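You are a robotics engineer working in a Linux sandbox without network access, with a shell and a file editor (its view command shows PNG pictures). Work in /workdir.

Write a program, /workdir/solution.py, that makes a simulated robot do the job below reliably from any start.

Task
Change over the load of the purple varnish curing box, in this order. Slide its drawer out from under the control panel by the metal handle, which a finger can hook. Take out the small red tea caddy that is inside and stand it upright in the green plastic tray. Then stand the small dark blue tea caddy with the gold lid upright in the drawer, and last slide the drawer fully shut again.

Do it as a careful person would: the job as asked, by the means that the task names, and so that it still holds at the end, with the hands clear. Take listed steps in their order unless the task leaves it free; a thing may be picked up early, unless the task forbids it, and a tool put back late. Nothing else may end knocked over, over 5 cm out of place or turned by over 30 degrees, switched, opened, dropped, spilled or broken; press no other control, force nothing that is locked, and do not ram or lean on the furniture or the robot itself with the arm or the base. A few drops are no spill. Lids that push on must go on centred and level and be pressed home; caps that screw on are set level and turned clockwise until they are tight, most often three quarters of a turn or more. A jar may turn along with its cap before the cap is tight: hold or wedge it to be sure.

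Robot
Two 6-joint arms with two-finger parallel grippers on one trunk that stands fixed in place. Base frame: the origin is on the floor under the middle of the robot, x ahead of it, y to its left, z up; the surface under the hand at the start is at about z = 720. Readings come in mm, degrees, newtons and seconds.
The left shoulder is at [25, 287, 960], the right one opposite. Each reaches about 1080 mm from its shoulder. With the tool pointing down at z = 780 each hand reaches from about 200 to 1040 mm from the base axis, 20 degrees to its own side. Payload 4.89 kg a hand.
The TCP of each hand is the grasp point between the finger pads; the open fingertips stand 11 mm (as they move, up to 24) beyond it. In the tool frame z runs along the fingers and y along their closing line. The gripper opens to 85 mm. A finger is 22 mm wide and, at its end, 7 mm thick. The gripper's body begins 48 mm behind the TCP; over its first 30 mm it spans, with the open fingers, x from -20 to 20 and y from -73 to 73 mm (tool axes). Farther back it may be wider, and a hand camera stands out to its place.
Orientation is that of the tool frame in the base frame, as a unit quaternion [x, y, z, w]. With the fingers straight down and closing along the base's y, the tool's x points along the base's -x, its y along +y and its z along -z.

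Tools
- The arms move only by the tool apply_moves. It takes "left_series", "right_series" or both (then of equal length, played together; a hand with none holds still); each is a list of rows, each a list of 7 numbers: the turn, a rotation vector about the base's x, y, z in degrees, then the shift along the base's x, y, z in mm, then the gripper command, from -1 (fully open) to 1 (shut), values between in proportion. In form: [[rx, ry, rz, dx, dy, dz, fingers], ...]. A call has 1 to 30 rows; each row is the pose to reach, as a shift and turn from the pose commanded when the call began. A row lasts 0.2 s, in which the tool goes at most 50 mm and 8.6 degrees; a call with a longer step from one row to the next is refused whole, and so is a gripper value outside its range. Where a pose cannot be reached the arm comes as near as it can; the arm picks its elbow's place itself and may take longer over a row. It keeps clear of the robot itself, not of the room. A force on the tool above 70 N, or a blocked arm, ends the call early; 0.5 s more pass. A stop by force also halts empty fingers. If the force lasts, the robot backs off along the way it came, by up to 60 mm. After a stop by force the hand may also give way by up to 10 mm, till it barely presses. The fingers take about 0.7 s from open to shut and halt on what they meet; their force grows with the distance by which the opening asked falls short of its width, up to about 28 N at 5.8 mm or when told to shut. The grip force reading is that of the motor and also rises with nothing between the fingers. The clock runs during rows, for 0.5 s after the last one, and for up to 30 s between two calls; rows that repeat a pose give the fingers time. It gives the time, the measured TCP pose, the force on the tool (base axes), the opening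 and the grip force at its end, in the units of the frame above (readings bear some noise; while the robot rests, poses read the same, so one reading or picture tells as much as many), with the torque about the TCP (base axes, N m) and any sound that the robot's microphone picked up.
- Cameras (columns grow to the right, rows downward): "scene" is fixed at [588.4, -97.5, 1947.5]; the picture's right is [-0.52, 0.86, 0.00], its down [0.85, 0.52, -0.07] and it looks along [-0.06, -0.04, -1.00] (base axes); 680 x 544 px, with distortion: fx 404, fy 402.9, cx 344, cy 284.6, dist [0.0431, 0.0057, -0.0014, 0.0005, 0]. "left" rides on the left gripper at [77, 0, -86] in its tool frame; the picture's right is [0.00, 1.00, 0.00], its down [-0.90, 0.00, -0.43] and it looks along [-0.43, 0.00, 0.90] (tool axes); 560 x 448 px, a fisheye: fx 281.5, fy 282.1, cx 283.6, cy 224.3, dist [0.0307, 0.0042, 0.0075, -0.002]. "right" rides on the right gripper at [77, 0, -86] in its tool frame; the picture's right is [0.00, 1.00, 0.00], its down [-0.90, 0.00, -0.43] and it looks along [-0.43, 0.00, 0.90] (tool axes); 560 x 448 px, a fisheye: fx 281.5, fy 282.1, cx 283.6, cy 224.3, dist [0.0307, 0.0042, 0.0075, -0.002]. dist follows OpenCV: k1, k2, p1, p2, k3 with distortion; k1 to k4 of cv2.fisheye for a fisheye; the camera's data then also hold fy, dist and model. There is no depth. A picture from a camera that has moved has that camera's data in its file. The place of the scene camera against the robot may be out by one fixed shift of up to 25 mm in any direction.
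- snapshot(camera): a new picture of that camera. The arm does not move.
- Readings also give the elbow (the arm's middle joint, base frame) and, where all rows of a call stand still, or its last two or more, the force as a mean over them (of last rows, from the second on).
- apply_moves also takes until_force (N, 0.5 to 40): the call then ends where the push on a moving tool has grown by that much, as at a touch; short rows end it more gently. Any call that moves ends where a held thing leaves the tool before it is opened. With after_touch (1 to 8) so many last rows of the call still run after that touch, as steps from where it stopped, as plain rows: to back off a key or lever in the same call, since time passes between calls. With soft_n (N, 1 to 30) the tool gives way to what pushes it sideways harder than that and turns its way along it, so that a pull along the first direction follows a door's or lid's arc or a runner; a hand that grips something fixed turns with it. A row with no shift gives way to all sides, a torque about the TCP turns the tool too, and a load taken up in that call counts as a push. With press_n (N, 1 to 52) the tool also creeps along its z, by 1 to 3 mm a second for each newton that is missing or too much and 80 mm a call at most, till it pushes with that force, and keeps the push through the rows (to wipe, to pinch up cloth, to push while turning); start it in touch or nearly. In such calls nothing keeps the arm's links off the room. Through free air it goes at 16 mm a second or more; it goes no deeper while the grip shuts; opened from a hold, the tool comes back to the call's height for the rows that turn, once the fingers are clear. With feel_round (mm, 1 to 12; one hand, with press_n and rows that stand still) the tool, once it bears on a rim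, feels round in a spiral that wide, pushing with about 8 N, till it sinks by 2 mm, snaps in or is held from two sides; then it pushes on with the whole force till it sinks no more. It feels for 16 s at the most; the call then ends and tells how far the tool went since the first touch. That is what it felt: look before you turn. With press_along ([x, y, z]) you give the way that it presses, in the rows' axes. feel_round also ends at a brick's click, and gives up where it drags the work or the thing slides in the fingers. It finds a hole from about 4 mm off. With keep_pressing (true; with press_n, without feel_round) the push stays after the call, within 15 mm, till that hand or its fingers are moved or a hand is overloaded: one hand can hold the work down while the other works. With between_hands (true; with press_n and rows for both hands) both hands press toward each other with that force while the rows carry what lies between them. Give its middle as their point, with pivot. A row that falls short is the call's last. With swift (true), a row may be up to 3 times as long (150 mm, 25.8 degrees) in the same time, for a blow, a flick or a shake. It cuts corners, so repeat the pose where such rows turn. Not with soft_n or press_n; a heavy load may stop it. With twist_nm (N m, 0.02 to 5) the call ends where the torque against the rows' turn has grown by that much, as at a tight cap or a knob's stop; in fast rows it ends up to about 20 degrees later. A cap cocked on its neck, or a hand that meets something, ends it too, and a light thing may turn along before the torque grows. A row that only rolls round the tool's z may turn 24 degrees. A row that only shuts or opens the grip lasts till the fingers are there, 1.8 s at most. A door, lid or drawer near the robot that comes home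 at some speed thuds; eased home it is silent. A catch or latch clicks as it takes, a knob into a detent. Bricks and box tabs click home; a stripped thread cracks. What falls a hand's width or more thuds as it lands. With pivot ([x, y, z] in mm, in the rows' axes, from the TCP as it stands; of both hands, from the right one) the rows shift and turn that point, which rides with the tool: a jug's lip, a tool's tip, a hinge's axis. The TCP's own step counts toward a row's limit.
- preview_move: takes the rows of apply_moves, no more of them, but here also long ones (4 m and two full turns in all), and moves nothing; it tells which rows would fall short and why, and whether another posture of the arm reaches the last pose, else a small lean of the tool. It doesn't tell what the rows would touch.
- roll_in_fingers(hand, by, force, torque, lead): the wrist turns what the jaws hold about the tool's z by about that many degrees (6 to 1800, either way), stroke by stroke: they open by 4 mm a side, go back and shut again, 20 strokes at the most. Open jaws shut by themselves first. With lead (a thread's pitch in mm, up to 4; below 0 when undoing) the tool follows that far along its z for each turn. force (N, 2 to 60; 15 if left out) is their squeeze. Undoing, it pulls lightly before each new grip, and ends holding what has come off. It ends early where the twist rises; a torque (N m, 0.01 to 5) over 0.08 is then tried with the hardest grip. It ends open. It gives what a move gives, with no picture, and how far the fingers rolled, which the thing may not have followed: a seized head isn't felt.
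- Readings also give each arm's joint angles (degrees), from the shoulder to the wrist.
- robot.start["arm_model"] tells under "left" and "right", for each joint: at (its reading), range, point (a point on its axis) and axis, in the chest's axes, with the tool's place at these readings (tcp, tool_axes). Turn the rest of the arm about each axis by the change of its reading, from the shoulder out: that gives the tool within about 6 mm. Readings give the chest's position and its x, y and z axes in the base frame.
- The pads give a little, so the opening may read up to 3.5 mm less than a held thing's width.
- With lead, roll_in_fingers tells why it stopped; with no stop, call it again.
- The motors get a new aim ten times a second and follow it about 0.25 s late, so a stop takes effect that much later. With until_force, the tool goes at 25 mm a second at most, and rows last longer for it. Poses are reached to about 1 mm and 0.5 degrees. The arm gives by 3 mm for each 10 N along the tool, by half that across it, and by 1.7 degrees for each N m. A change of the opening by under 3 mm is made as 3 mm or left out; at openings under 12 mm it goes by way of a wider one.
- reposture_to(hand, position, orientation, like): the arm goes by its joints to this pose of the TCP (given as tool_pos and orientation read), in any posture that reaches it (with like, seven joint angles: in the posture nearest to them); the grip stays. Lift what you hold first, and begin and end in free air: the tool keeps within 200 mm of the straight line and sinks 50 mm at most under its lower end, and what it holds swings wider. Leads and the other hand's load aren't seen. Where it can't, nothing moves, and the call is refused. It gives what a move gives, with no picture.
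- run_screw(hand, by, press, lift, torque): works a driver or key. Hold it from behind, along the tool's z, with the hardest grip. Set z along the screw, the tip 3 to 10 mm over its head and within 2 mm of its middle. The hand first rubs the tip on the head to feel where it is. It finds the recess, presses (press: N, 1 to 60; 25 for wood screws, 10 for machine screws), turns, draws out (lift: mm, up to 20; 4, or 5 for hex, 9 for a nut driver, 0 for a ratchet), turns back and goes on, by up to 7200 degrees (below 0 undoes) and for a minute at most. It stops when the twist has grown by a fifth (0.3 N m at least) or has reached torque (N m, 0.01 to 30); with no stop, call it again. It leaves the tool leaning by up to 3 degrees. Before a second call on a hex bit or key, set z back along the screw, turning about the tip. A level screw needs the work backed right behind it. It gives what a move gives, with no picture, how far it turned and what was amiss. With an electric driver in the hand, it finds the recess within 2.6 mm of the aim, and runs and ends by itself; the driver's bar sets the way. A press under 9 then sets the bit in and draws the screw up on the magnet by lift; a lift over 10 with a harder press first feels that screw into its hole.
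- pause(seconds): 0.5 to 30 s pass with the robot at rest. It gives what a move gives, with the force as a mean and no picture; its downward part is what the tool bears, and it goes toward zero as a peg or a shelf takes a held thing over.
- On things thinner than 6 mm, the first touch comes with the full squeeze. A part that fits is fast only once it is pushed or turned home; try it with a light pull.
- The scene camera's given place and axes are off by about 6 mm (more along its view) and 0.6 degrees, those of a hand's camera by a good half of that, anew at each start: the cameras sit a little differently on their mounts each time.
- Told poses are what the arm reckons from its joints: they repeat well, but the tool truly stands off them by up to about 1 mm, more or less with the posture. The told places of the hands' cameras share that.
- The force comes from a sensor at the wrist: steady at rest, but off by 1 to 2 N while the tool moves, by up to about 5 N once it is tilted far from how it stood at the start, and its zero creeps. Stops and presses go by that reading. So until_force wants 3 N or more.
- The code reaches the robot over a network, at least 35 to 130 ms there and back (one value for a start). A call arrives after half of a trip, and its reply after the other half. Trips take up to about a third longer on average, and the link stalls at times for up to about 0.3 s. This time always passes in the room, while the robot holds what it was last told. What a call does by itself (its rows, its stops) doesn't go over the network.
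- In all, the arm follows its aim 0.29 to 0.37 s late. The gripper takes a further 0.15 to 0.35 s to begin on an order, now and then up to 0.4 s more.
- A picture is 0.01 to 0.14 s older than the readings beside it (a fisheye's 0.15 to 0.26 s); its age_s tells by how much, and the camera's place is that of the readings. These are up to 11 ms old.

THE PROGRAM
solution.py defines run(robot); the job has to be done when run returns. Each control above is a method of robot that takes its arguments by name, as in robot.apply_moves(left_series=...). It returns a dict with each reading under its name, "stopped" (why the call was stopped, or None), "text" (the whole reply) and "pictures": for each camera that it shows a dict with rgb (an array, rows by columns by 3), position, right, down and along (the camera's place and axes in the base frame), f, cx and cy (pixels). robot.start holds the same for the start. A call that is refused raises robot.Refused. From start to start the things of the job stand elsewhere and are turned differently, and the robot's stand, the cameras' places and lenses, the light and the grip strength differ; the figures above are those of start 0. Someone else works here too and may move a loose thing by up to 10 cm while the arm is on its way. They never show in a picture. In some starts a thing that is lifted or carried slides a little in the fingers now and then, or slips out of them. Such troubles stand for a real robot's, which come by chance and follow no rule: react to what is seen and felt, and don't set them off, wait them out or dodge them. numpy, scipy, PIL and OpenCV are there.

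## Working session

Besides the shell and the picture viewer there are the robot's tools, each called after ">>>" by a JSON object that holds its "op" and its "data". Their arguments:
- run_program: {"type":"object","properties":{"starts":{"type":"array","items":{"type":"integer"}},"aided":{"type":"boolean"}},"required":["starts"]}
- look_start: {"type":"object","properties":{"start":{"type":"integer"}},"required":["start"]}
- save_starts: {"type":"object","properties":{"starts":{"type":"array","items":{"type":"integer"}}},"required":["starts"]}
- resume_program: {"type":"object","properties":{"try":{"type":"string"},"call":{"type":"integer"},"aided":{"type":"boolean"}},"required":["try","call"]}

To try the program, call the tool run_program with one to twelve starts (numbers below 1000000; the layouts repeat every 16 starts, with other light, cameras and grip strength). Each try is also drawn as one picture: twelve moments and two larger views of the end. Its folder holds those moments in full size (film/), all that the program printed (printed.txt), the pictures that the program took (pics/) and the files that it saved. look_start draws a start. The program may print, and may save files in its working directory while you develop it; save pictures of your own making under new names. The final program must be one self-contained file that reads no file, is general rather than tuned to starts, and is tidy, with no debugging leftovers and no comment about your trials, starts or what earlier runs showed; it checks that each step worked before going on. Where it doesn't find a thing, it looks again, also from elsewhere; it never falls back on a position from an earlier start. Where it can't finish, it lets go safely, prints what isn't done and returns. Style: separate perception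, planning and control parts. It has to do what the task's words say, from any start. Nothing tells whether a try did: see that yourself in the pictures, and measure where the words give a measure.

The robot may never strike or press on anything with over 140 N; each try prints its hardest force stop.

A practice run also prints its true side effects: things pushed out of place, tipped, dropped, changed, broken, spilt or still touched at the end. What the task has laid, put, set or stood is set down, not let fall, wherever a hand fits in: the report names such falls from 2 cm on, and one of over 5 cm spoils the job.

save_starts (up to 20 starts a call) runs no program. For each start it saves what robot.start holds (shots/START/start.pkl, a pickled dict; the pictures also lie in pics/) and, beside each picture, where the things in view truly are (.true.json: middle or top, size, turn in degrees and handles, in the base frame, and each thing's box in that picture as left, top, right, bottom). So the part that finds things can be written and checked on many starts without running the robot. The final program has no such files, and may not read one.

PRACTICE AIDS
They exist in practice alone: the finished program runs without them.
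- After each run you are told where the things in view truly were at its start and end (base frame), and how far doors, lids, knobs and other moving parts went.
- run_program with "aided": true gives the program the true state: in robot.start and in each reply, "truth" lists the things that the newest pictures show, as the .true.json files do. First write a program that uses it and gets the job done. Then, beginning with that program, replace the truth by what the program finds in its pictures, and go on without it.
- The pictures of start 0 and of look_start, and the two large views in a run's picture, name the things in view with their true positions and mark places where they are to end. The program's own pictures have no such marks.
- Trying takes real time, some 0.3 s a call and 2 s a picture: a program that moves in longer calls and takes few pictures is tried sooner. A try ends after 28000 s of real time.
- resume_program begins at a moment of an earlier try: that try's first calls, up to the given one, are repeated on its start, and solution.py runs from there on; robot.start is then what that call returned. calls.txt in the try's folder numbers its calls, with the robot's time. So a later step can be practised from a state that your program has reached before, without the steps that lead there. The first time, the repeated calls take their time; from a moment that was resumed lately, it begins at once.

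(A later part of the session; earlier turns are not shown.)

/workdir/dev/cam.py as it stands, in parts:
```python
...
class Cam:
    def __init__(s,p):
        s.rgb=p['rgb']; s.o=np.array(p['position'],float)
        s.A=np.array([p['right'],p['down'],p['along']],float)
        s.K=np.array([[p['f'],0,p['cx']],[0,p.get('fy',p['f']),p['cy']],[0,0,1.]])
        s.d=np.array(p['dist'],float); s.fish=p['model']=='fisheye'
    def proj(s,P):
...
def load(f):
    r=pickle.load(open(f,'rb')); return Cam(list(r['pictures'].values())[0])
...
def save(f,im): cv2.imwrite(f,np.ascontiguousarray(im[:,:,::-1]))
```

```bash
cd /workdir; grep -v -e "^left_" -e "^chest" -e "^left goal" runs/004_start6/printed.txt | cut -c1-520 | head -80; python3 -c "
import sys; sys.path.insert(0,'dev')
from cam import *
d='runs/004_start6/'
ims=[load(d+n+'_right.pkl').rgb for n in 'abcdef']
save('dev/v.png',np.vstack([np.hstack(ims[i:i+3]) for i in (0,3)]))
"
```

```text
right goal [ 700. -420.  950.] at [700.2, -420.4, 950.3] F [-0.2, 0.9, 0.2] gap 85.2 0.0 stop None t 68.7 pics []
right goal [ 700. -450.  950.] at [700.3, -449.9, 950.4] F [0.2, 0.2, 0.0] gap 85.2 0.0 stop None t 70.8 pics []
TOUCH [780.2, 130.2, 856.7] [-0.3, -0.3, 0.8] stopped in row 8 (left hand): the force on the tool changed by as much as was asked; the commanded pose now lies on the row's line, as far along as the tool got
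  back10 [780.1, 129.9, 866.8]
TOUCH [850.3, 197.6, 842.8] [-0.1, -0.4, 1.3] stopped in row 10 (left hand): the force on the tool changed by as much as was asked; the commanded pose now lies on the row's line, as far along as the tool got
  back10 [849.7, 197.6, 852.4]
TOUCH [850.4, 49.4, 775.6] [-0.3, 0.1, 1.0] stopped in row 8 (left hand): the force on the tool changed by as much as was asked; the commanded pose now lies on the row's line, as far along as the tool got
  back10 [849.9, 49.5, 785.6]
TOUCH [850.3, 184.9, 829.9] [0.4, -1.5, 0.1] stopped in row 9 (left hand): the force on the tool changed by as much as was asked; the commanded pose now lies on the row's line, as far along as the tool got
  back10 [850.6, 175.0, 830.0]
TOUCH [798.9, 100.5, 849.8] [1.2, -0.2, -0.2] stopped in row 8 (left hand): the force on the tool changed by as much as was asked; the commanded pose now lies on the row's line, as far along as the tool got
  back10 [808.5, 100.2, 849.8]
TOUCH [803.9, 100.1, 825.1] [0.9, 0.0, -0.2] stopped in row 6 (left hand): the force on the tool changed by as much as was asked; the commanded pose now lies on the row's line, as far along as the tool got
  back10 [813.4, 100.1, 825.1]
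{'stopped': None, 'text': 'left hand would fall short: row 1 (row 1: joint 3 at its end (1 is at the shoulder); short by 101.0 mm and 0.0 degrees; no clear posture reaches the last pose from here)', 'left hand would fall short': 'row 1 (row 1: joint 3 at its end (1 is at the shoulder); short by 101.0 mm and 0.0 degrees; no clear posture reaches the last pose from here)', 'pictures': {}}
{'stopped': None, 'text': 'every row is in reach', 'every row is in reach': '', 'pictures': {}}
{'stopped': None, 'text': 'left hand would fall short: row 1 (row 1: joint 6 at its end (1 is at the shoulder); short by 1.0 mm and 8.0 degrees; no clear posture reaches the last pose from here; it does with the tool turned by [15.0, -3.0, 0.0] degrees about the base axes)', 'left hand would fall short': 'row 1 (row 1: joint 6 at its end (1 is at the shoulder); short by 1.0 mm and 8.0 degrees; no clear posture reaches the last pose from here; it does with the tool turned by [15.0, -3.0, 0.0] degrees about the base 
{'stopped': None, 'text': 'every row is in reach', 'every row is in reach': '', 'pictures': {}}
right goal [ 803. -496.  850.] at [803.6, -495.3, 850.3] F [-0.4, -0.5, 0.4] gap 85.2 0.0 stop None t 121.3 pics []
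right goal [ 803. -496.  850.] at [803.5, -495.5, 850.6] F [-0.9, 2.0, 0.2] gap 85.2 0.1 stop None t 123.6 pics []
right goal [ 803. -496.  750.] at [803.9, -495.6, 750.4] F [-0.6, 2.3, 1.0] gap 85.2 0.0 stop None t 125.4 pics []
right goal [ 803. -496.  750.] at [803.8, -495.6, 750.2] F [-0.8, 2.5, 0.4] gap 47.2 36.2 stop None t 127.9 pics []
clock: 127.9
right_tool_pos: [803.8, -495.6, 750.2]
right_orientation: [0.0, 0.923, -0.003, 0.385]
right_contact_force: [-0.8, 2.5, 0.4]
right_mean force: [-0.91, 2.38, 0.47]
right_ft_torque: [-0.25, -0.02, -0.22]
right_finger_gap: 47.2
right_grasp_force: 36.2
right_joint angles: [-20.9, 53.1, 0.0, 104.7, 201.2, 75.6, -15.1]
right_elbow: [380.0, -535.0, 1214.8]
right joints allow a turn about the tool's z of: [190.0, -160.0]
right goal [ 803. -496.  810.] at [803.3, -495.6, 810.4] F [0.1, 2.7, 0.3] gap 47.2 36.0 stop None t 129.2 pics []
right goal [ 600. -450.  850.] at [600.9, -449.1, 850.7] F [-0.3, -0.5, -0.1] gap 47.2 36.0 stop None t 132.2 pics []
right goal [ 600. -450.  850.] at [600.4, -449.3, 850.4] F [-0.6, 2.4, 0.2] gap 46.8 36.2 stop None t 136.5 pics []
right goal [ 600. -450.  730.] at [600.8, -449.6, 743.1] F [-0.4, 2.0, 1.8] gap 46.8 35.5 stop stopped in row 24 (right hand): the force on the tool changed by as much as was asked; the commanded pose now lies on the row's line, as far along as the tool got t 141.8 pics []
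clock: 141.8
right_tool_pos: [600.8, -449.6, 743.1]
right_orientation: [0.925, 0.001, 0.379, -0.001]
right_contact_force: [-0.4, 2.0, 1.8]
right_ft_torque: [-0.19, -0.02, -0.17]
right_finger_gap: 46.8
right_grasp_force: 35.5
right_joint angles: [-25.8, 49.2, 0.0, 138.1, 228.8, 72.1, 160.9]
right_elbow: [353.0, -553.1, 1237.9]
right joints allow a turn about the tool's z of: [10.0, -330.0]
stopped in row 24 (right hand): the force on the tool changed by as much as was asked; the commanded pose now lies on the row's line, as far along as the tool got
right goal [ 600.8 -449.6  743.1] at [600.8, -449.6, 743.1] F [-0.5, 2.1, 0.6] gap 85.2 0.0 stop None t 143.9 pics []
right goal [ 600.8 -449.6  843.1] at [600.7, -449.4, 843.2] F [-0.8, 2.2, 0.5] gap 85.2 0.1 stop None t 145.2 pics []
right goal [ 600. -450.  850.] at [599.8, -450.0, 849.7] F [0.0, -0.9, -0.4] gap 85.2 0.2 stop None t 149.1 pics []
right goal [ 600. -450.  850.] at [599.6, -449.7, 849.9] F [-0.6, -0.2, 0.1] gap 85.2 0.0 stop None t 152.4 pics []
[{'name': 'varnish curing box drawer', 'centre': [860.0, 50.0, 775.0], 'handles': [[739.0, 50.0, 788.0]], 'moves': 'slides', 'axis': [-1.0, 0.0, 0.0], 'now': 200.0, 'shut_open': [0.0, 200.0]}, {'name': 'small tea caddy', 'centre': [933.0, -22.0, 770.0], 'size': [48.0, 48.0, 36.0], 'yaw': -155.0, 'tilt': 0, 'foot_top_z': [752.0, 788.0]}, {'name': 'pass tray', 'top': [363.0, 105.0, 724.0], 'size': [294.0, 214.0], 'yaw': -112.0}, {'name': 'small tea caddy', 'centre': [613.0, -446.0, 744.0], 'size': [48.0, 48.0, 36.0],
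```

View /workdir/dev/v.png

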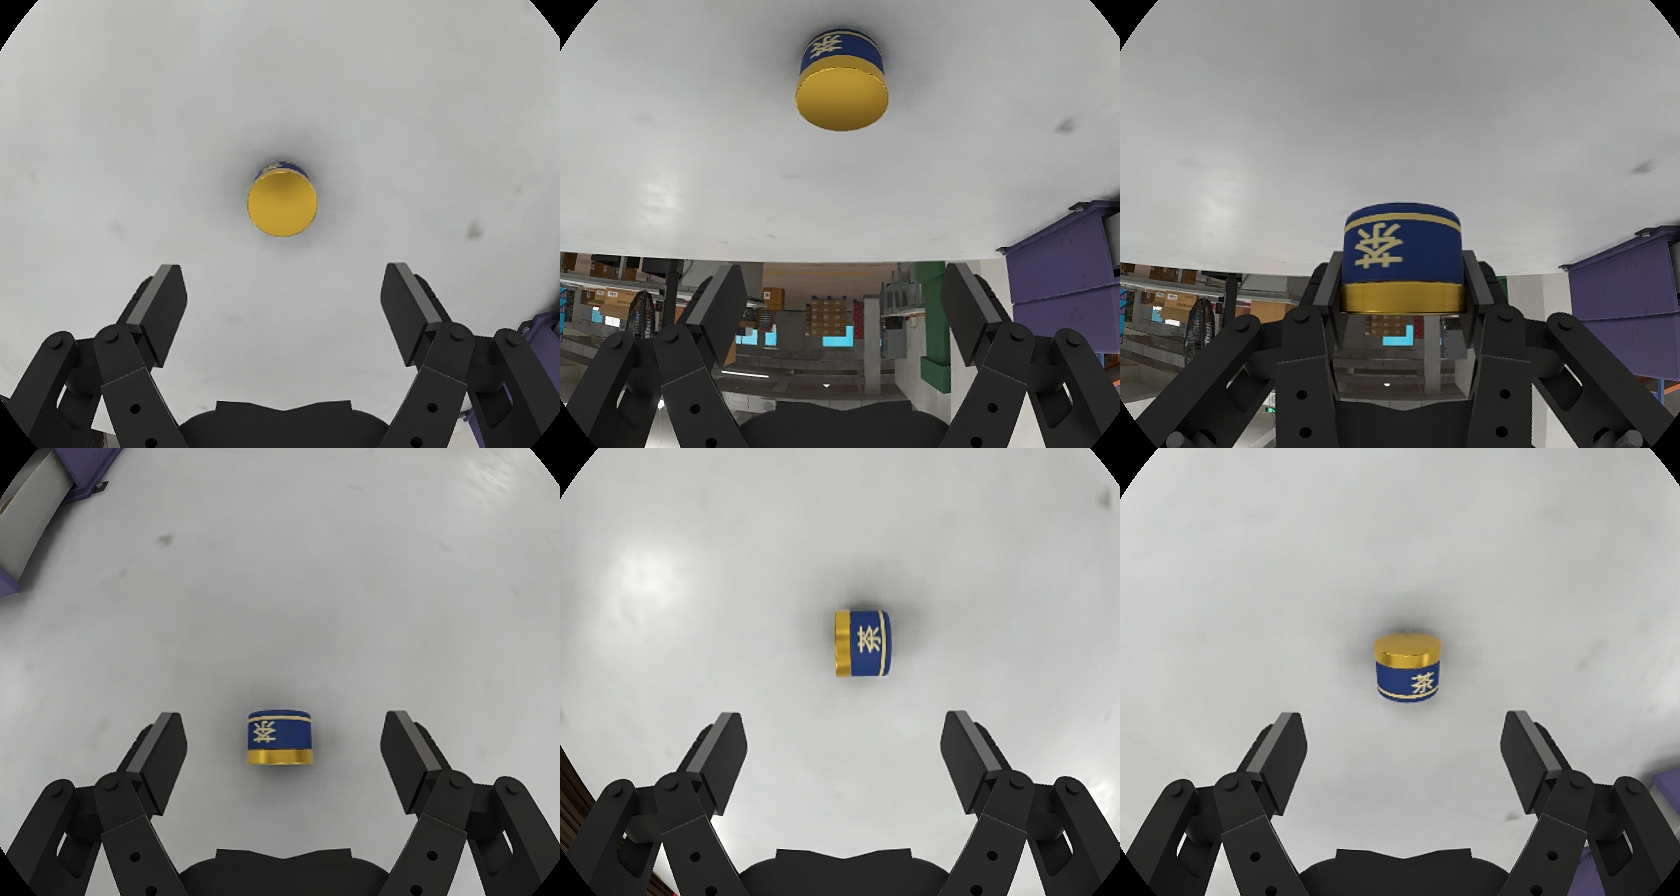

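```bash
cd /workdir; cat > dev/col.py <<'EOF'
import sys; sys.path.insert(0,'dev')
from cam import *
def wb(rgb):
    im=cv2.GaussianBlur(rgb.astype(np.float32),(0,0),0.7)
    hi=im.max(2); lo=im.min(2)
    pale=((hi-lo)<0.25*hi)&(hi>np.percentile(hi,55))&(hi<250)
    w=np.median(im[pale],axis=0)
    return im/w,w
for i in range(16):
    s=pickle.load(open(f'shots/{i}/start.pkl','rb'))
    T={t['name']:t for t in json.load(open(f'shots/{i}/pics/000_scene.true.json'))['things']}
    out=[]
    for cn in ['scene','left','right']:
        c=Cam(s['pictures'][cn]); im,w=wb(c.rgb); out.append(w.round())
        if cn=='scene':
            hsv=cv2.cvtColor(im,cv2.COLOR_RGB2HSV)
            h=np.array(T['varnish curing box drawer']['handles'][0])
            def at(p):
                u,v=c.proj(np.array(p,float)).round().astype(int)
                if not(1<u<678 and 1<v<542): return None
                return [float(round(x,2)) for x in np.median(hsv[v-1:v+2,u-1:u+2].reshape(-1,3),axis=0)]
            r=[at(h+[80,0,157]),at(h+[36,-100,0]),at(T['pass tray']['top']) if 'pass tray' in T else None]
    print(i,*out,r)
EOF
python3 dev/col.py
```

```text
0 [203. 220. 232.] [203. 210. 212.] [nan nan nan] [[251.88999938964844, 0.3100000023841858, 0.6299999952316284], [249.4499969482422, 0.2800000011920929, 0.5899999737739563], [152.02999877929688, 0.46000000834465027, 0.46000000834465027]]
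1 [213. 215. 214.] [219. 215. 214.] [192. 203. 204.] [[254.69000244140625, 0.30000001192092896, 0.6800000071525574], [252.7100067138672, 0.25999999046325684, 0.550000011920929], [31.239999771118164, 0.019999999552965164, 0.4099999964237213]]
2 [210. 219. 230.] [222. 225. 234.] [216. 224. 239.] [[253.5800018310547, 0.3199999928474426, 0.6800000071525574], [250.27999877929688, 0.27000001072883606, 0.5799999833106995], [151.6999969482422, 0.4300000071525574, 0.49000000953674316]]
3 [206. 203. 213.] [195. 201. 211.] [204. 211. 227.] [[254.35000610351562, 0.3100000023841858, 0.6600000262260437], [252.6999969482422, 0.28999999165534973, 0.5699999928474426], [151.14999389648438, 0.46000000834465027, 0.44999998807907104]]
4 [194. 192. 193.] [185. 184. 185.] [209. 213. 215.] [[254.64999389648438, 0.3199999928474426, 0.6399999856948853], [253.19000244140625, 0.30000001192092896, 0.5799999833106995], [152.11000061035156, 0.4300000071525574, 0.44999998807907104]]
5 [179. 175. 169.] [198. 191. 183.] [198. 194. 185.] [[253.0399932861328, 0.33000001311302185, 0.5099999904632568], [251.25999450683594, 0.03999999910593033, 0.5], [149.17999267578125, 0.4699999988079071, 0.44999998807907104]]
6 [181. 196. 199.] [186. 190. 186.] [199. 200. 198.] [[253.30999755859375, 0.3100000023841858, 0.6499999761581421], [250.82000732421875, 0.23000000417232513, 0.5099999904632568], [150.52000427246094, 0.46000000834465027, 0.46000000834465027]]
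7 [175. 176. 175.] [164. 164. 163.] [164. 160. 156.] [[254.3000030517578, 0.30000001192092896, 0.6499999761581421], [222.6999969482422, 0.019999999552965164, 0.6399999856948853], [151.30999755859375, 0.44999998807907104, 0.44999998807907104]]
8 [192. 181. 173.] [172. 173. 176.] [183. 177. 180.] [[254.2899932861328, 0.3100000023841858, 0.6399999856948853], [254.36000061035156, 0.3100000023841858, 0.49000000953674316], [148.25999450683594, 0.41999998688697815, 0.4300000071525574]]
9 [156. 163. 163.] [213. 220. 218.] [166. 167. 164.] [[252.74000549316406, 0.3199999928474426, 0.6700000166893005], [253.14999389648438, 0.3100000023841858, 0.5600000023841858], [149.4199981689453, 0.46000000834465027, 0.4399999976158142]]
10 [198. 197. 195.] [203. 211. 214.] [216. 219. 221.] [[254.61000061035156, 0.28999999165534973, 0.6800000071525574], [256.239990234375, 0.2800000011920929, 0.4099999964237213], [149.4499969482422, 0.4399999976158142, 0.47999998927116394]]
11 [228. 229. 209.] [190. 194. 191.] [225. 229. 224.] [[254.2100067138672, 0.3100000023841858, 0.6499999761581421], [252.41000366210938, 0.30000001192092896, 0.5299999713897705], [148.47000122070312, 0.44999998807907104, 0.4699999988079071]]
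12 [168. 175. 185.] [184. 185. 194.] [182. 184. 194.] [[255.27000427246094, 0.3199999928474426, 0.6600000262260437], [252.9600067138672, 0.30000001192092896, 0.5099999904632568], [151.57000732421875, 0.49000000953674316, 0.44999998807907104]]
13 [217. 221. 226.] [203. 205. 211.] [192. 189. 193.] [[253.55999755859375, 0.30000001192092896, 0.6600000262260437], [252.77000427246094, 0.3199999928474426, 0.5299999713897705], [150.7100067138672, 0.4300000071525574, 0.46000000834465027]]
14 [210. 208. 202.] [226. 234. 233.] [202. 204. 201.] [[254.5, 0.30000001192092896, 0.6399999856948853], [251.47999572753906, 0.27000001072883606, 0.5099999904632568], [149.16000366210938, 0.4399999976158142, 0.4099999964237213]]
15 [216. 219. 213.] [223. 208. 192.] [243. 235. 221.] [[256.69000244140625, 0.3100000023841858, 0.699999988079071], [252.74000549316406, 0.27000001072883606, 0.6100000143051147], [148.02000427246094, 0.4399999976158142, 0.47999998927116394]]
numpy/_core/fromnumeric.py:3860: RuntimeWarning: Mean of empty slice.
  return _methods._mean(a, axis=axis, dtype=dtype,
numpy/_core/_methods.py:136: RuntimeWarning: invalid value encountered in divide
  ret = um.true_divide(
```

```bash
cd /workdir; mkdir -p src; cat > src/1_models.py <<'EOF'
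"""Change over the load of the varnish curing box.

The parts, in order: models of the things and of the hand, perception (outlines of
the models fitted to colour masks), planning (a search for clear, reachable poses),
control (moves that stop on touch) and the job, which checks each step.

Units are mm, degrees and newtons, in the base frame unless said otherwise. A pose
is (x, y, z, yaw, lean, pitch): at zero angles the fingers point down and close
along y; pitch tips them forward about their closing line, lean tips that line, and
yaw turns the whole about the vertical.
"""
import itertools
from dataclasses import dataclass, field, replace

import cv2
import numpy as np
from scipy.optimize import minimize
from scipy.spatial.transform import Rotation

# ======================================================================================
# Models
# ======================================================================================

TABLE_Z = 720.0
UP = np.array([0.0, 0.0, 1.0])

CADDY_RADIUS, CADDY_HEIGHT, LID_HEIGHT = 24.0, 36.0, 9.0

# The tray's frame: on the table under its middle, x along its long side.
TRAY_HALF, TRAY_HEIGHT, TRAY_FLOOR, TRAY_WALL = np.array([150.0, 110.0]), 70.0, 4.0, 8.0

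# The box's frame: on the table under the middle of the shut drawer's handle bar, x
# into the box. Blocks are given by their lowest and their highest corner.
BAR_HEIGHT, BAR_RADIUS, BAR_HALF_LENGTH = 68.0, 5.7, 51.0
DRAWER_TRAVEL, DRAWER_FLOOR = 200.0, 32.0
BOX_BODY = ((51, -162, 0), (351, 162, 225))
BOX_PLINTH = ((45, -170, 0), (357, 170, 12))
BOX_CONTROLS = (((37, -150, 150), (51, 150, 212)), ((30, 92, 148), (51, 148, 203)))
DRAWER_FRONT = ((36, -158, 17), (49, 158, 113))
DRAWER_INSIDE = ((54, -144, DRAWER_FLOOR), (292, 144, 99))
DRAWER_WALL = 6.0
HANDLE = ((-6, -54, BAR_HEIGHT - 6), (36, 54, BAR_HEIGHT + 6))

# The hand, in its tool frame.
FULL_GAP = 85.0
TOOL_DOWN = np.diag([-1.0, 1.0, -1.0])
CAMERA_PLACE = np.array([77.0, 0.0, -86.0])


class Unfinished(Exception):
    """The job cannot go on; the message tells why."""


def unit(vectors):
    return vectors / np.linalg.norm(vectors, axis=-1, keepdims=True)


def wrap(degrees):
    return (degrees + 180.0) % 360.0 - 180.0


def heading(degrees):
    return np.array([np.cos(np.radians(degrees)), np.sin(np.radians(degrees)), 0.0])


def bearing(vector):
    return float(np.degrees(np.arctan2(vector[1], vector[0])))


def across(direction):
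    """Two unit vectors at right angles to a direction and to each other."""
    first = unit(np.cross(direction, np.eye(3)[np.argmin(np.abs(direction))]))
    return first, np.cross(direction, first)


def orientation(poses):
    """The tool's axes, as columns, for one pose or an array of them."""
    angles = np.asarray(poses, float)[..., 3:] * (1, 1, -1)
    turns = Rotation.from_euler("ZXY", angles.reshape(-1, 3), degrees=True).as_matrix()
    return (turns @ TOOL_DOWN).reshape(angles.shape[:-1] + (3, 3))


def pose_of(position, quaternion):
    turn = Rotation.from_matrix(Rotation.from_quat(quaternion).as_matrix() @ TOOL_DOWN)
    return np.r_[position, turn.as_euler("ZXY", degrees=True) * (1, 1, -1)]


def shifted(pose, shift):
    return pose + np.r_[shift, 0, 0, 0]


def corners(block):
    return np.array(list(itertools.product(*zip(*block))), float)


def cylinder(centre, axis, radius, levels, count=24):
    """Points on circles round an axis, at the given levels along it."""
    first, second = across(axis)
    angles = np.linspace(0, 2 * np.pi, count, endpoint=False)[:, None]
    ring = centre + radius * (np.cos(angles) * first + np.sin(angles) * second)
    return np.vstack([ring + level * axis for level in levels])


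def walls(inside, thickness):
    """The four blocks that stand round an open compartment."""
    (x0, y0, _), (x1, y1, top) = inside
    t = thickness
    return [((x0 - t, y0 - t, 0), (x0, y1 + t, top)), ((x1, y0 - t, 0), (x1 + t, y1 + t, top)),
            ((x0, y0 - t, 0), (x1, y0, top)), ((x0, y1, 0), (x1, y1 + t, top))]


def finger_parts(gap):
    """The fingers and their links at an opening, as tapered blocks of eight corners."""
    pad = gap / 2
    tip = np.interp(gap, (0, 48, 62, 85), (24, 21.5, 18.5, 11))
    knuckle_y = np.interp(gap, (0, 48, 85), (60, 66, 70))
    knuckle_z = np.interp(gap, (0, 48, 85), (-62, -76, -88))
    sections = [(11, pad, pad + 7, tip), (11, pad, pad + 14, tip - 9),
                (11, pad, pad + 14, tip - 36), (15, pad, pad + 31, tip - 43),
                (20, 0, knuckle_y, knuckle_z + 10), (20, 0, knuckle_y, knuckle_z),
                (20, 0, 38, -102)]
    return [np.array([(x, side * y, z) for half, inner, outer, z in pair
                      for x in (-half, half) for y in (inner, outer)], float)
            for side in (-1, 1) for pair in zip(sections, sections[1:])]


def hand_points(gap):
    """Points on the hand's surface: fingers, body, camera, its stalk and the plug."""
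    blocks = finger_parts(gap) + [
        corners(((65, -16, -116), (101, 16, -80))), corners(((38, -6, -126), (70, 6, -100))),
        corners(((-56, -19, -122), (-30, 19, -81)))]
    points = [cylinder(np.zeros(3), UP, 39, np.arange(-200, -99, 20), 16)]
    for block in blocks:
        grid = block.reshape(2, 2, 2, 3)
        for axis in range(3):
            ends = np.moveaxis(grid, axis, 0)
            count = 2 + int(np.linalg.norm(ends[1] - ends[0], axis=-1).max() // 14)
            grid = np.moveaxis(np.linspace(ends[0], ends[1], count), 0, axis)
        outer = np.ones(grid.shape[:3], bool)
        outer[1:-1, 1:-1, 1:-1] = False
        points.append(grid[outer])
    return np.unique(np.vstack(points).round(1), axis=0)


@dataclass(frozen=True)
class Frame:
    """A place and a turn about the vertical."""
    origin: np.ndarray
    yaw: float

    @property
    def axes(self):
        return np.array([heading(self.yaw), heading(self.yaw + 90), UP])

    def to_base(self, points):
        return self.origin + np.asarray(points, float) @ self.axes

    def to_local(self, points):
        return (points - self.origin) @ self.axes.T

    def pulled(self, distance):
        return Frame(self.to_base((-distance, 0, 0)), self.yaw)


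@dataclass(frozen=True)
class Bin:
    """The open part of a compartment: a block in a frame, its foot being the floor."""
    frame: Frame
    block: tuple

    @property
    def floor(self):
        return self.frame.origin[2] + self.block[0][2]

    @property
    def middle(self):
        return np.r_[self.frame.to_base(np.mean(self.block, axis=0))[:2], self.floor]

    def covers(self, point, margin=0.0):
        local = self.frame.to_local(point)[:2]
        low, high = np.array(self.block)[:, :2]
        return bool(np.all(local > low + margin) and np.all(local < high - margin))

    def spots(self, margin, count):
        """A grid of points on the floor that keep a margin from the walls."""
        low, high = np.array(self.block, float)
        xs, ys = np.linspace(low[:2] + margin, high[:2] - margin, count).T
        return self.frame.to_base([(x, y, low[2]) for x in xs for y in ys])


@dataclass(frozen=True)
class Caddy:
    """A caddy as seen: its middle, the way from there to its lid, how well the outline
    fits (1 at best) and whether enough of its body showed to tell its colour."""
    centre: np.ndarray
    axis: np.ndarray
    fit: float = 0.0
    colour_seen: bool = False

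    @property
    def upright(self):
        return self.axis[2] > 0.7

    @property
    def lying(self):
        return abs(self.axis[2]) < 0.7

    @property
    def half_height(self):
        """From its middle down to its lowest point."""
        cosine = min(1.0, abs(self.axis[2]))
        return CADDY_HEIGHT / 2 * cosine + CADDY_RADIUS * np.sqrt(1 - cosine ** 2)

    def points(self, start=0.0, end=CADDY_HEIGHT):
        levels = np.array([start, end]) - CADDY_HEIGHT / 2
        return cylinder(self.centre, self.axis, CADDY_RADIUS, levels)


@dataclass
class Bench:
    """What is known of the things on the table."""
    box: Frame = None
    extension: float = 0.0
    tray: Frame = None
    caddies: dict = field(default_factory=dict)

    @property
    def drawer(self):
        return self.box.pulled(self.extension)

    def bins(self):
        found = {}
        if self.tray is not None:
            half = TRAY_HALF - TRAY_WALL
            found["tray"] = Bin(self.tray, ((*-half, TRAY_FLOOR), (*half, TRAY_HEIGHT)))
        if self.box is not None and self.extension > 2 * CADDY_RADIUS:
            low, high = DRAWER_INSIDE
            found["drawer"] = Bin(self.drawer, (low, (BOX_BODY[0][0] + self.extension, *high[1:])))
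        return found

    def floor_under(self, point):
        return max([TABLE_Z] + [b.floor for b in self.bins().values() if b.covers(point)])

    def obstacles(self, without=None):
        """(frame, block) pairs for all that stands up from the floors."""
        found = []
        if self.box is not None:
            found += [(self.box, block) for block in (BOX_BODY, BOX_PLINTH, *BOX_CONTROLS)]
            found += [(self.drawer, block) for block in
                      (DRAWER_FRONT, *walls(DRAWER_INSIDE, DRAWER_WALL))]
            if without != "handle":
                found.append((self.drawer, HANDLE))
        if self.tray is not None:
            found += [(self.tray, block) for block in walls(self.bins()["tray"].block, TRAY_WALL)]
        for colour, caddy in self.caddies.items():
            if colour != without:
                reach = np.array([CADDY_RADIUS + 4, CADDY_RADIUS + 4, caddy.half_height])
                found.append((Frame(caddy.centre, 0.0), (-reach, reach)))
        return found


EOF
cat > src/2_perception.py <<'EOF'
# ======================================================================================
# Perception
# ======================================================================================

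# Hue from, hue to, least saturation; after the table has been made white.
COLOURS = {"purple": (238, 285, 0.15), "green": (120, 180, 0.22), "gold": (26, 62, 0.42),
           "red": (335, 15, 0.42), "blue": (205, 240, 0.40), "print": (15, 75, 0.2)}
GOOD_FIT = 0.7


def disc(radius):
    return cv2.getStructuringElement(cv2.MORPH_ELLIPSE, (2 * int(radius) + 1,) * 2)


def morph(mask, operation, radius):
    return cv2.morphologyEx(mask.astype(np.uint8), operation, disc(radius)) > 0


def patches(mask, least_area):
    """The connected patches of a mask as (mask, middle pixel), the largest first."""
    _, labels, stats, middles = cv2.connectedComponentsWithStats(mask.astype(np.uint8))
    areas = stats[:, cv2.CC_STAT_AREA]
    return [(labels == i, middles[i]) for i in np.argsort(-areas) if i and areas[i] >= least_area]


def colour_masks(rgb):
    image = cv2.GaussianBlur(rgb.astype(np.float32), (0, 0), 0.8)
    high, low = image.max(axis=2), image.min(axis=2)
    pale = (high - low < 0.25 * high) & (high >= np.percentile(high, 55))
    white = np.median(image[pale], axis=0) if pale.any() else np.ones(3, np.float32)
    hue, saturation, value = cv2.split(cv2.cvtColor(image * (white.mean() / white),
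                                                    cv2.COLOR_RGB2HSV))
    coloured = saturation * value > 7
    return {name: coloured & (saturation > least) & ((hue - first) % 360 < (last - first) % 360)
            for name, (first, last, least) in COLOURS.items()}


class View:
    """A picture with its camera's geometry, its colour masks and its blind parts."""

    def __init__(self, picture, pose=None, gap=None):
        self.position = np.array(picture["position"], float)
        self.axes = np.array([picture["right"], picture["down"], picture["along"]], float)
        self.focal = np.array([picture["f"], picture.get("fy", picture["f"])], float)
        self.middle = np.array([picture["cx"], picture["cy"]], float)
        self.lens = np.r_[picture.get("dist", []), np.zeros(5)][:5]
        self.fisheye = picture.get("model") == "fisheye"
        self.masks = colour_masks(picture["rgb"])
        self.blind = morph(picture["rgb"].max(axis=2) < 3, cv2.MORPH_OPEN, 3)
        if pose is not None:
            self.blind |= self._hand_mask(pose, gap)

    def _hand_mask(self, pose, gap):
        mask = np.zeros(self.blind.shape, bool)
        for part in finger_parts(gap):
            mask |= self.drawn(pose[:3] + part @ orientation(pose).T)
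        return morph(mask, cv2.MORPH_DILATE, 6)

    def project(self, points):
        x, y, z = ((points - self.position) @ self.axes.T).T
        if self.fisheye:
            radius = np.hypot(x, y) + 1e-9
            angle = np.arctan2(radius, z)
            scale = angle * np.polyval(np.r_[self.lens[3::-1], 1], np.minimum(angle, 1.5) ** 2)
            flat = np.c_[x, y] * (scale / radius)[:, None]
        else:
            k1, k2, p1, p2, k3 = self.lens
            x, y = x / z, y / z
            r2 = np.minimum(x * x + y * y, 1.5)
            scale = 1 + r2 * (k1 + r2 * (k2 + r2 * k3))
            flat = np.c_[x * scale + 2 * p1 * x * y + p2 * (r2 + 2 * x * x),
                         y * scale + 2 * p2 * x * y + p1 * (r2 + 2 * y * y)]
        return flat * self.focal + self.middle

    def rays(self, pixels):
        flat = ((np.asarray(pixels, float) - self.middle) / self.focal).reshape(-1, 1, 2)
        if self.fisheye:
            flat = cv2.fisheye.undistortPoints(flat, np.eye(3), self.lens[:4])
        else:
            flat = cv2.undistortPoints(flat, np.eye(3), self.lens)
        return unit(np.c_[flat[:, 0], np.ones(len(flat))] @ self.axes)

    def on_level(self, pixels, z):
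        """Where the pixels' rays meet a level; far away for rays that do not."""
        rays = self.rays(pixels)
        return self.position + rays * ((z - self.position[2]) / np.minimum(rays[:, 2:], -0.02))

    def scale_at(self, point):
        """Pixels per mm."""
        return self.focal.mean() / np.linalg.norm(point - self.position)

    def outline(self, points):
        """The outline in the picture of the convex solid round some points."""
        rays = unit(points - self.position)
        middle = unit(rays.mean(axis=0))
        flat = rays @ np.array(across(middle)).T / np.maximum(rays @ middle, 1e-3)[:, None]
        ring = rays[cv2.convexHull(flat.astype(np.float32), returnPoints=False)[:, 0]]
        onward = np.roll(ring, -1, axis=0)
        longest = np.linalg.norm(onward - ring, axis=1).max() * self.focal.mean()
        dense = np.linspace(ring, onward, int(np.clip(longest / 2, 2, 80)), endpoint=False, axis=1)
        return self.project(self.position + dense.reshape(-1, 3))

    def drawn(self, points):
        canvas = np.zeros(self.blind.shape, np.uint8)
        cv2.fillPoly(canvas, [self.outline(points).clip(-1e4, 1e4).round().astype(np.int32)], 1)
        return canvas > 0


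class Evidence:
    """Weights for and against a thing in each pixel, to be summed inside its outline."""

    def __init__(self, view, mask, against=1.0, neutral=None):
        weights = np.where(mask, 1.0, -against)
        weights[view.blind if neutral is None else view.blind | neutral] = 0.0
        self.view = view
        self.sums = np.pad(weights, 1).cumsum(axis=1)

    def within(self, points):
        """The sum inside the outline, taken as an integral along it."""
        ring = self.view.outline(points)
        onward = np.roll(ring, -1, axis=0)
        sense = np.sign(np.sum(ring[:, 0] * onward[:, 1] - ring[:, 1] * onward[:, 0]))
        limit = np.array(self.sums.shape[::-1]) - 1.001
        at = np.clip((ring + onward) / 2 + (0.5, 1.0), 0, limit)
        (col, row), (right, down) = at.astype(int).T, (at % 1).T
        upper = self.sums[row, col] * (1 - right) + self.sums[row, col + 1] * right
        lower = self.sums[row + 1, col] * (1 - right) + self.sums[row + 1, col + 1] * right
        return sense * np.dot(upper * (1 - down) + lower * down, onward[:, 1] - ring[:, 1])


def climb(score, starts, steps):
    """The best (parameters, score) that local searches from some starts reach."""
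    def search(start, scale, tolerance):
        simplex = np.vstack([start, start + scale * np.diag(steps)])
        options = dict(initial_simplex=simplex, xatol=tolerance, fatol=np.inf, maxfev=300)
        return minimize(lambda p: -score(p), start, method="Nelder-Mead", options=options)

    rough = min((search(np.array(s, float), 1.0, 1.0) for s in starts), key=lambda r: r.fun)
    fine = search(rough.x, 0.3, 0.05)
    return fine.x, -fine.fun


def fit_frame(evidence, solid, starts):
    """The frame on the table in which a solid's outline best covers the evidence."""
    def frame(p):
        return Frame(np.array([p[0], p[1], TABLE_Z]), p[2])

    best, score = climb(lambda p: evidence.within(frame(p).to_base(solid)), starts, (30, 30, 8))
    return frame(best), score


def find_box(view, extension=0.0):
    """The box's frame from its purple outline, or None."""
    purple = morph(view.masks["purple"], cv2.MORPH_OPEN, 1)
    found = patches(morph(purple, cv2.MORPH_CLOSE, 8), 1500)
    if not found:
        return None
    patch, pixel = found[0]
    filled = patch.astype(np.uint8)
    cv2.drawContours(filled, cv2.findContours(filled, cv2.RETR_EXTERNAL,
                                              cv2.CHAIN_APPROX_SIMPLE)[0], -1, 1, -1)
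    solid = np.vstack([corners(BOX_BODY), corners(BOX_PLINTH),
                       corners(DRAWER_FRONT) - (extension, 0, 0)])
    middle = view.on_level(pixel, TABLE_Z + BOX_BODY[1][2] / 2)[0]
    yaws = bearing(middle) + np.array([-25, 0, 25])
    starts = [(*(middle - depth * heading(yaw))[:2], yaw) for yaw in yaws for depth in (80, 200)]
    box, score = fit_frame(Evidence(view, filled > 0, 0.7), solid, starts)
    facing = abs(wrap(box.yaw - bearing(box.origin))) < 45
    return box if facing and score > 0.7 * (filled & ~view.blind).sum() else None


def find_bar(view, drawer):
    """The frame of the drawer from its handle bar, a pale rod before purple, or None."""
    purple = morph(view.masks["purple"], cv2.MORPH_OPEN, 1)
    z = drawer.origin[2] + BAR_HEIGHT
    width = 2 * BAR_RADIUS * view.scale_at(np.r_[drawer.origin[:2], z])
    holes = morph(purple, cv2.MORPH_CLOSE, 2 * width) & ~purple & ~view.masks["gold"]
    rods = morph(holes & ~view.blind, cv2.MORPH_OPEN, width / 4)
    starts = []
    for _, pixel in patches(rods, 2 * width ** 2):
        middle = view.on_level(pixel, z)[0]
        if np.linalg.norm((middle - drawer.origin)[:2]) < 70:
            starts.append(middle[:2])
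    if not starts:
        return None

    def bar(p):
        return cylinder(np.r_[p, z], heading(drawer.yaw + 90), BAR_RADIUS,
                        (-BAR_HALF_LENGTH, BAR_HALF_LENGTH), 12)

    evidence = Evidence(view, holes)
    best, score = climb(lambda p: evidence.within(bar(p)), starts, (4, 6))
    if score < GOOD_FIT * view.drawn(bar(best)).sum():
        return None
    return Frame(np.r_[best, drawer.origin[2]], drawer.yaw)


def find_tray(view, near=None):
    """The tray's frame from its green outline, and how much of it is seen; or None."""
    green = morph(morph(view.masks["green"], cv2.MORPH_OPEN, 1), cv2.MORPH_CLOSE, 3)
    rows, cols = np.nonzero(green)
    if len(rows) < 800:
        return None
    points = view.on_level(np.c_[cols, rows], TABLE_Z + TRAY_HEIGHT / 2)
    focus, reach = (np.array([500.0, 0.0]), 600) if near is None else (near.origin[:2], 330)
    close = np.linalg.norm(points[:, :2] - focus, axis=1) < reach
    green[rows[~close], cols[~close]] = False
    if close.sum() < 800:
        return None
    middle = np.median(points[close, :2], axis=0)
    starts = [(*middle, yaw) for yaw in range(0, 180, 30)]
    if near is not None:
        starts.append((*near.origin[:2], near.yaw))
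    solid = np.vstack([corners(((*-TRAY_HALF, TRAY_HEIGHT - 4), (*TRAY_HALF, TRAY_HEIGHT))),
                       corners(((*(8 - TRAY_HALF), 0), (*(TRAY_HALF - 8), 0)))])
    tray, _ = fit_frame(Evidence(view, green, 0.3), solid, starts)
    drawn = view.drawn(tray.to_base(solid)) & ~view.blind
    if (drawn & green).sum() < 0.85 * (green & ~view.blind).sum():
        return None
    return tray, (drawn & green).sum() / max(1, drawn.sum())


def fit_caddy(view, patch, colour, centre, floor):
    """The way of standing or lying that best explains a patch of lid and body."""
    lid = patch & morph(view.masks["gold"], cv2.MORPH_OPEN, 2.2 * view.scale_at(centre))
    as_lid, as_body = Evidence(view, lid), Evidence(view, patch & ~lid)
    seam = CADDY_HEIGHT - LID_HEIGHT

    def score(caddy):
        whole = caddy.points()
        near, far, part = ((as_lid, as_body, caddy.points(start=seam))
                           if np.dot(view.position - caddy.centre, caddy.axis) > 0
                           else (as_body, as_lid, caddy.points(end=seam)))
        return far.within(whole) + near.within(part) - far.within(part)

    def on_end(sense):
        return lambda p: Caddy(np.r_[p, floor + CADDY_HEIGHT / 2], sense * UP)

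    def on_side(p):
        return Caddy(np.r_[p[:2], floor + CADDY_RADIUS], heading(p[2]))

    turned = max(((*centre[:2], yaw) for yaw in range(0, 360, 30)), key=lambda p: score(on_side(p)))
    fits = []
    for model, start in ((on_end(1), centre[:2]), (on_end(-1), centre[:2]), (on_side, turned)):
        best, value = climb(lambda p: score(model(p)), [start], (5, 5, 12)[:len(start)])
        fits.append((value, model(best)))
    value, caddy = max(fits, key=lambda fit: fit[0])
    drawn = view.drawn(caddy.points())
    painted = (drawn & view.masks[colour]).sum()
    return replace(caddy, fit=value / max(drawn.sum(), patch.sum()),
                   colour_seen=painted > max(0.08 * drawn.sum(), 20))


def find_caddies(view, colour, bench):
    """All that looks like the caddy of this colour, the best fit first."""
    other = view.masks["blue" if colour == "red" else "red"]
    core = morph(view.masks["gold"] | view.masks[colour], cv2.MORPH_OPEN, 1)
    joined = morph(core | (view.masks["print"] & morph(core, cv2.MORPH_DILATE, 2)),
                   cv2.MORPH_CLOSE, 3)
    found = []
    for patch, pixel in patches(joined & ~view.blind, 40):
        floor = bench.floor_under(view.on_level(pixel, TABLE_Z + DRAWER_FLOOR + CADDY_RADIUS)[0])
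        centre = view.on_level(pixel, floor + CADDY_RADIUS)[0]
        size = patch.sum() / (np.pi * (CADDY_RADIUS * view.scale_at(centre)) ** 2)
        if not (0.4 < size < 2.2 and centre[0] > 150 and np.linalg.norm(centre[:2]) < 1400):
            continue
        caddy = fit_caddy(view, patch, colour, centre, floor)
        drawn = view.drawn(caddy.points())
        rival = (drawn & other).sum() > max((drawn & view.masks[colour]).sum(), 0.03 * drawn.sum())
        if caddy.fit > 0.3 and not rival:
            found.append(caddy)
    return sorted(found, key=lambda caddy: -caddy.fit)


EOF
cat > dev/tp.py <<'EOF'
import sys,time,pickle,json
exec(open('/workdir/src/1_models.py').read()+open('/workdir/src/2_perception.py').read())
np.set_printoptions(precision=1,suppress=True,linewidth=200)
def mkview(r,c):
    if c=='scene': return View(r['pictures'][c])
    return View(r['pictures'][c],pose_of(r[c+'_tool_pos'],r[c+'_orientation']),r[c+'_finger_gap'])
def tr(i):
    T=[]
    for c in ['scene','left','right']: T+=json.load(open(f'/workdir/shots/{i}/pics/000_{c}.true.json'))['things']
    h=[t for t in T if t['name']=='varnish curing box drawer'][0]['handles'][0]
    tray=[t for t in T if t['name']=='pass tray'][0]
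    blue=[t for t in T if t['name']=='small tea caddy' and t['centre'][2]<750][0]['centre']
    return np.array(h),tray,np.array(blue)
if __name__=='__main__':
  for i in [int(a) for a in sys.argv[1:]] or range(16):
    s=pickle.load(open(f'/workdir/shots/{i}/start.pkl','rb')); h,tray,blue=tr(i)
    for c in ['scene','left','right']:
        t0=time.time(); v=mkview(s,c); b=find_box(v); t1=time.time(); t=find_tray(v); t2=time.time(); cs=find_caddies(v,'blue',Bench()); t3=time.time()
        print(i,c[:2],'box',b and ((b.origin-h)[:2],round(b.yaw,1)),'tray',t and ((t[0].origin-tray['top'])[:2],round((t[0].yaw-tray['yaw']+90)%180-90,1),round(t[1],2)),'blue',[((k.centre-blue),k.axis[2],round(k.fit,2),bool(k.colour_seen)) for k in cs],'%.1f %.1f %.1f'%(t1-t0,t2-t1,t3-t2))
EOF
python3 dev/tp.py 2>&1 | sed 's/np.float64//g; s/array//g'
```

```text
0 sc box (([-10.1,   4. ]), (0.4)) tray (([-17.1,  10. ]), (-0.2), (1.0)) blue [(([-8.1, 11.1,  0. ]), (1.0), (0.54), False)] 0.2 0.1 0.6
0 le box None tray (([ 2.8, -7.1]), (0.5), (0.99)) blue [(([ 55.1, 736. ,   6. ]), (0.0), (0.47), True), (([ -65.7, 1019.6,    6. ]), (0.0), (0.36), True)] 0.2 0.1 0.6
0 ri box (([-23. ,  -9.2]), (-0.2)) tray (([-34.7, -41.9]), (89.7), (0.95)) blue [(([-0.4, -1.7,  0. ]), (1.0), (0.4), True)] 0.2 0.1 0.1
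1 sc box (([ 10.6, -11.5]), (0.3)) tray (([   1.7, -137.8]), (-85.1), (0.48)) blue [(([  9.8, -17. ,   0. ]), (1.0), (0.36), False)] 0.2 0.1 0.3
1 le box None tray (([-0.4,  3.9]), (-0.7), (0.99)) blue [(([ -72.7, 1207. ,    6. ]), (0.0), (0.66), True), (([ 215.4, 1131.4,    6. ]), (0.0), (0.4), True)] 0.2 0.1 0.5
1 ri box (([ 45.5, 216.2]), (-15.0)) tray (([-4.9, -7.5]), (-0.0), (0.98)) blue [(([-4.6, -0.7,  0. ]), (1.0), (0.46), False)] 0.1 0.1 0.2
2 sc box (([  5.7, -26.1]), (-0.3)) tray (([ 1.6, -4.2]), (-0.8), (1.0)) blue [(([ -3.3, -16.4,   0. ]), (1.0), (0.62), False)] 0.2 0.1 0.7
2 le box None tray (([1.3, 0.6]), (1.4), (0.98)) blue [(([-229.4, 1121. ,    6. ]), (0.0), (0.52), True)] 0.2 0.1 0.4
2 ri box (([ -2.9, -15.9]), (2.5)) tray (([1.8, 0.3]), (-0.6), (0.96)) blue [(([-1.1, -5.6,  0. ]), (1.0), (0.32), True)] 0.2 0.1 0.2
3 sc box (([7.2, 7. ]), (-0.2)) tray (([-1.2,  8.8]), (-0.3), (1.0)) blue [(([6.1, 8.3, 0. ]), (1.0), (0.45), False)] 0.2 0.1 0.5
3 le box None tray (([-2.8, -3.2]), (-0.3), (0.98)) blue [(([-192.4, 1024.4,    6. ]), (0.0), (0.6), True)] 0.2 0.1 0.7
3 ri box None tray (([ 3.5, -6.2]), (-0.8), (0.99)) blue [(([-0.6, -6.6,  0. ]), (1.0), (0.46), False)] 0.2 0.1 0.2
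4 sc box (([-2.3,  6.5]), (0.3)) tray (([-8. ,  2.7]), (-0.2), (0.97)) blue [(([-5.1,  1.2,  0. ]), (1.0), (0.58), False)] 0.2 0.1 0.4
4 le box None tray (([3.7, 1.5]), (0.0), (0.98)) blue [(([-2.5, -3.3,  0. ]), (1.0), (0.38), True)] 0.2 0.1 0.5
4 ri box (([  5.1, -11.3]), (1.3)) tray None blue [(([-5.2,  0.6,  0. ]), (1.0), (0.76), False)] 0.2 0.0 0.2
5 sc box (([35. , -3.2]), (-1.2)) tray (([21.3,  0.6]), (-0.8), (1.0)) blue [(([ 22.1, -11.6,   0. ]), (1.0), (0.52), False)] 0.2 0.1 0.6
5 le box None tray (([ 3.9, -3.3]), (0.2), (0.99)) blue [] 0.2 0.1 0.1
5 ri box (([-14.1, -26.8]), (6.3)) tray (([ 4.4, -5.4]), (0.5), (0.96)) blue [(([-0.8, -5.2,  0. ]), (1.0), (0.46), True)] 0.1 0.1 0.1
6 sc box (([16. , -4.9]), (-1.4)) tray (([9.3, 0.4]), (-1.7), (1.0)) blue [(([ 12.5, -11. ,   0. ]), (1.0), (0.56), False)] 0.2 0.1 0.4
6 le box (([4. , 8.4]), (-2.0)) tray (([ 6. , -1.4]), (0.1), (0.98)) blue [] 0.2 0.1 0.3
6 ri box (([ 2.3, -8.7]), (1.5)) tray (([-34.4,  45.6]), (-89.3), (0.94)) blue [(([-2.6, -3.2,  0. ]), (1.0), (0.58), True)] 0.2 0.1 0.1
7 sc box (([12.2, 15.3]), (-1.0)) tray (([0.7, 8.2]), (-0.3), (1.0)) blue [(([2.3, 5.7, 0. ]), (1.0), (0.75), False), (([-175.3, 1225.8,    6. ]), (0.0), (0.74), True)] 0.2 0.1 0.5
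7 le box None tray (([-8.4, -3.5]), (0.3), (0.96)) blue [] 0.2 0.1 0.2
7 ri box (([ 2.8, -8.2]), (-0.1)) tray (([-0.3, -5.1]), (1.6), (0.93)) blue [(([ 0. , -0.3,  0. ]), (1.0), (0.54), False)] 0.2 0.1 0.2
8 sc box (([25.1, -6.9]), (0.4)) tray (([14. , -0.6]), (-1.7), (1.0)) blue [(([16.8, -5.1,  0. ]), (1.0), (0.48), False), (([-469.7,   52.5,    6. ]), (0.0), (0.34), True)] 0.2 0.1 0.7
8 le box None tray (([5.9, 0.2]), (-0.6), (0.98)) blue [(([ -71.2, 1120.3,    6. ]), (0.0), (0.55), True)] 0.2 0.1 0.5
8 ri box (([-18.1, -26.7]), (10.2)) tray None blue [(([-2.5,  1.3,  0. ]), (1.0), (0.62), False)] 0.2 0.0 0.1
9 sc box (([-4.8,  6.1]), (0.9)) tray (([-16. ,  -2.5]), (0.9), (1.0)) blue [(([-4.6, -5.6,  0. ]), (1.0), (0.58), False)] 0.2 0.1 0.6
9 le box None tray (([-1.7, -9.4]), (1.1), (0.99)) blue [(([ 123.6, 1006.5,    6. ]), (0.0), (0.46), True)] 0.2 0.1 0.4
9 ri box None tray (([-1. ,  1.7]), (-2.4), (0.99)) blue [(([ 189.9, 1015.2,    6. ]), (0.0), (0.5), False), (([-4.6,  0.9,  0. ]), (1.0), (0.42), False)] 0.2 0.1 0.4
10 sc box (([-8.9,  0.4]), (-0.2)) tray (([-18.2,  -7.5]), (0.8), (1.0)) blue [(([-11.3, -11.5,   0. ]), (1.0), (0.5), False), (([384.6, 995.6,   6. ]), (0.0), (0.32), True), (([-463.1,   36. ,    6. ]), (0.0), (0.32), True)] 0.2 0.1 0.6
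10 le box None tray (([ 7.7, -4.8]), (0.7), (0.99)) blue [] 0.2 0.1 0.1
10 ri box (([-36.7, -36.1]), (16.2)) tray (([-1.4, -1.4]), (0.7), (0.99)) blue [(([-2.9,  1.1,  0. ]), (1.0), (0.49), False)] 0.1 0.1 0.1
11 sc box (([-22.9,  -4.6]), (0.7)) tray (([-24.5,  -9.7]), (0.8), (0.98)) blue [(([ 194. , 1091.8,    6. ]), (0.0), (0.49), True)] 0.2 0.1 0.7
11 le box None tray (([-0.2,  0.4]), (-0.2), (1.0)) blue [(([185.7, 877. ,   6. ]), (0.0), (0.46), True), (([  41.5, 1149.7,    6. ]), (0.0), (0.34), True)] 0.2 0.1 0.7
11 ri box (([ 2.1, -6.1]), (1.4)) tray (([ 2.1, -5.6]), (0.8), (0.96)) blue [] 0.2 0.1 0.0
12 sc box (([13.5,  0.7]), (0.9)) tray (([4.4, 1.8]), (0.8), (0.99)) blue [(([-447. , 1818.9,    6. ]), (0.0), (0.59), False), (([26.3, -5.3,  0. ]), (1.0), (0.51), False), (([-445.7, 1702.2,    6. ]), (0.0), (0.31), False)] 0.2 0.1 0.7
12 le box None tray (([1.4, 3.2]), (-0.3), (0.99)) blue [(([ -95.6, 1241.2,    6. ]), (0.0), (0.75), True), (([ 47. , 956.8,   6. ]), (0.0), (0.36), True)] 0.2 0.1 0.7
12 ri box None tray (([-6.2, -5.6]), (6.5), (0.68)) blue [] 0.1 0.1 0.2
13 sc box (([-18.3,   7.2]), (0.9)) tray (([-22.8,   9.3]), (0.1), (1.0)) blue [(([-18.,   6.,   0.]), (1.0), (0.42), False)] 0.2 0.1 0.7
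13 le box (([-1.2,  8.7]), (-3.6)) tray (([ -1.9, -10.4]), (0.2), (0.98)) blue [] 0.2 0.1 0.1
13 ri box (([-36.7, -45.2]), (13.7)) tray (([ 5.5, -8.3]), (-0.7), (0.94)) blue [(([-1.6, -3.8,  0. ]), (1.0), (0.41), False)] 0.2 0.1 0.1
14 sc box (([13.2, 15. ]), (-0.8)) tray (([ 4.8, 17. ]), (-0.2), (1.0)) blue [(([16.1, 12.1,  0. ]), (1.0), (0.47), False)] 0.2 0.1 1.1
14 le box None tray (([ 0.2, -4.7]), (0.4), (0.99)) blue [(([-474.8, 1214.5,    6. ]), (0.0), (0.59), True)] 0.2 0.1 0.3
14 ri box (([-10.2, -12.1]), (2.3)) tray (([13.6, 45.5]), (-89.0), (0.98)) blue [(([-1.3, -2.4,  0. ]), (1.0), (0.32), True)] 0.2 0.1 0.2
15 sc box (([-4.9, -6.5]), (-0.2)) tray (([-10.6,   2.1]), (-1.3), (1.0)) blue [(([-102.1, 1228.3,    6. ]), (0.0), (0.44), True), (([-8.9, -1. ,  0. ]), (1.0), (0.31), False)] 0.2 0.1 0.7
15 le box None tray (([4. , 4.1]), (0.4), (0.99)) blue [(([ -2.9, -17.6,   0. ]), (1.0), (0.3), True)] 0.2 0.1 0.4
15 ri box (([ -3.7, -17. ]), (4.4)) tray (([ 3.8, -1.7]), (0.0), (0.95)) blue [(([-0.1, -2.8,  0. ]), (1.0), (0.75), False), (([336.2, 574.8,   6. ]), (0.0), (0.49), False)] 0.2 0.1 0.4
```

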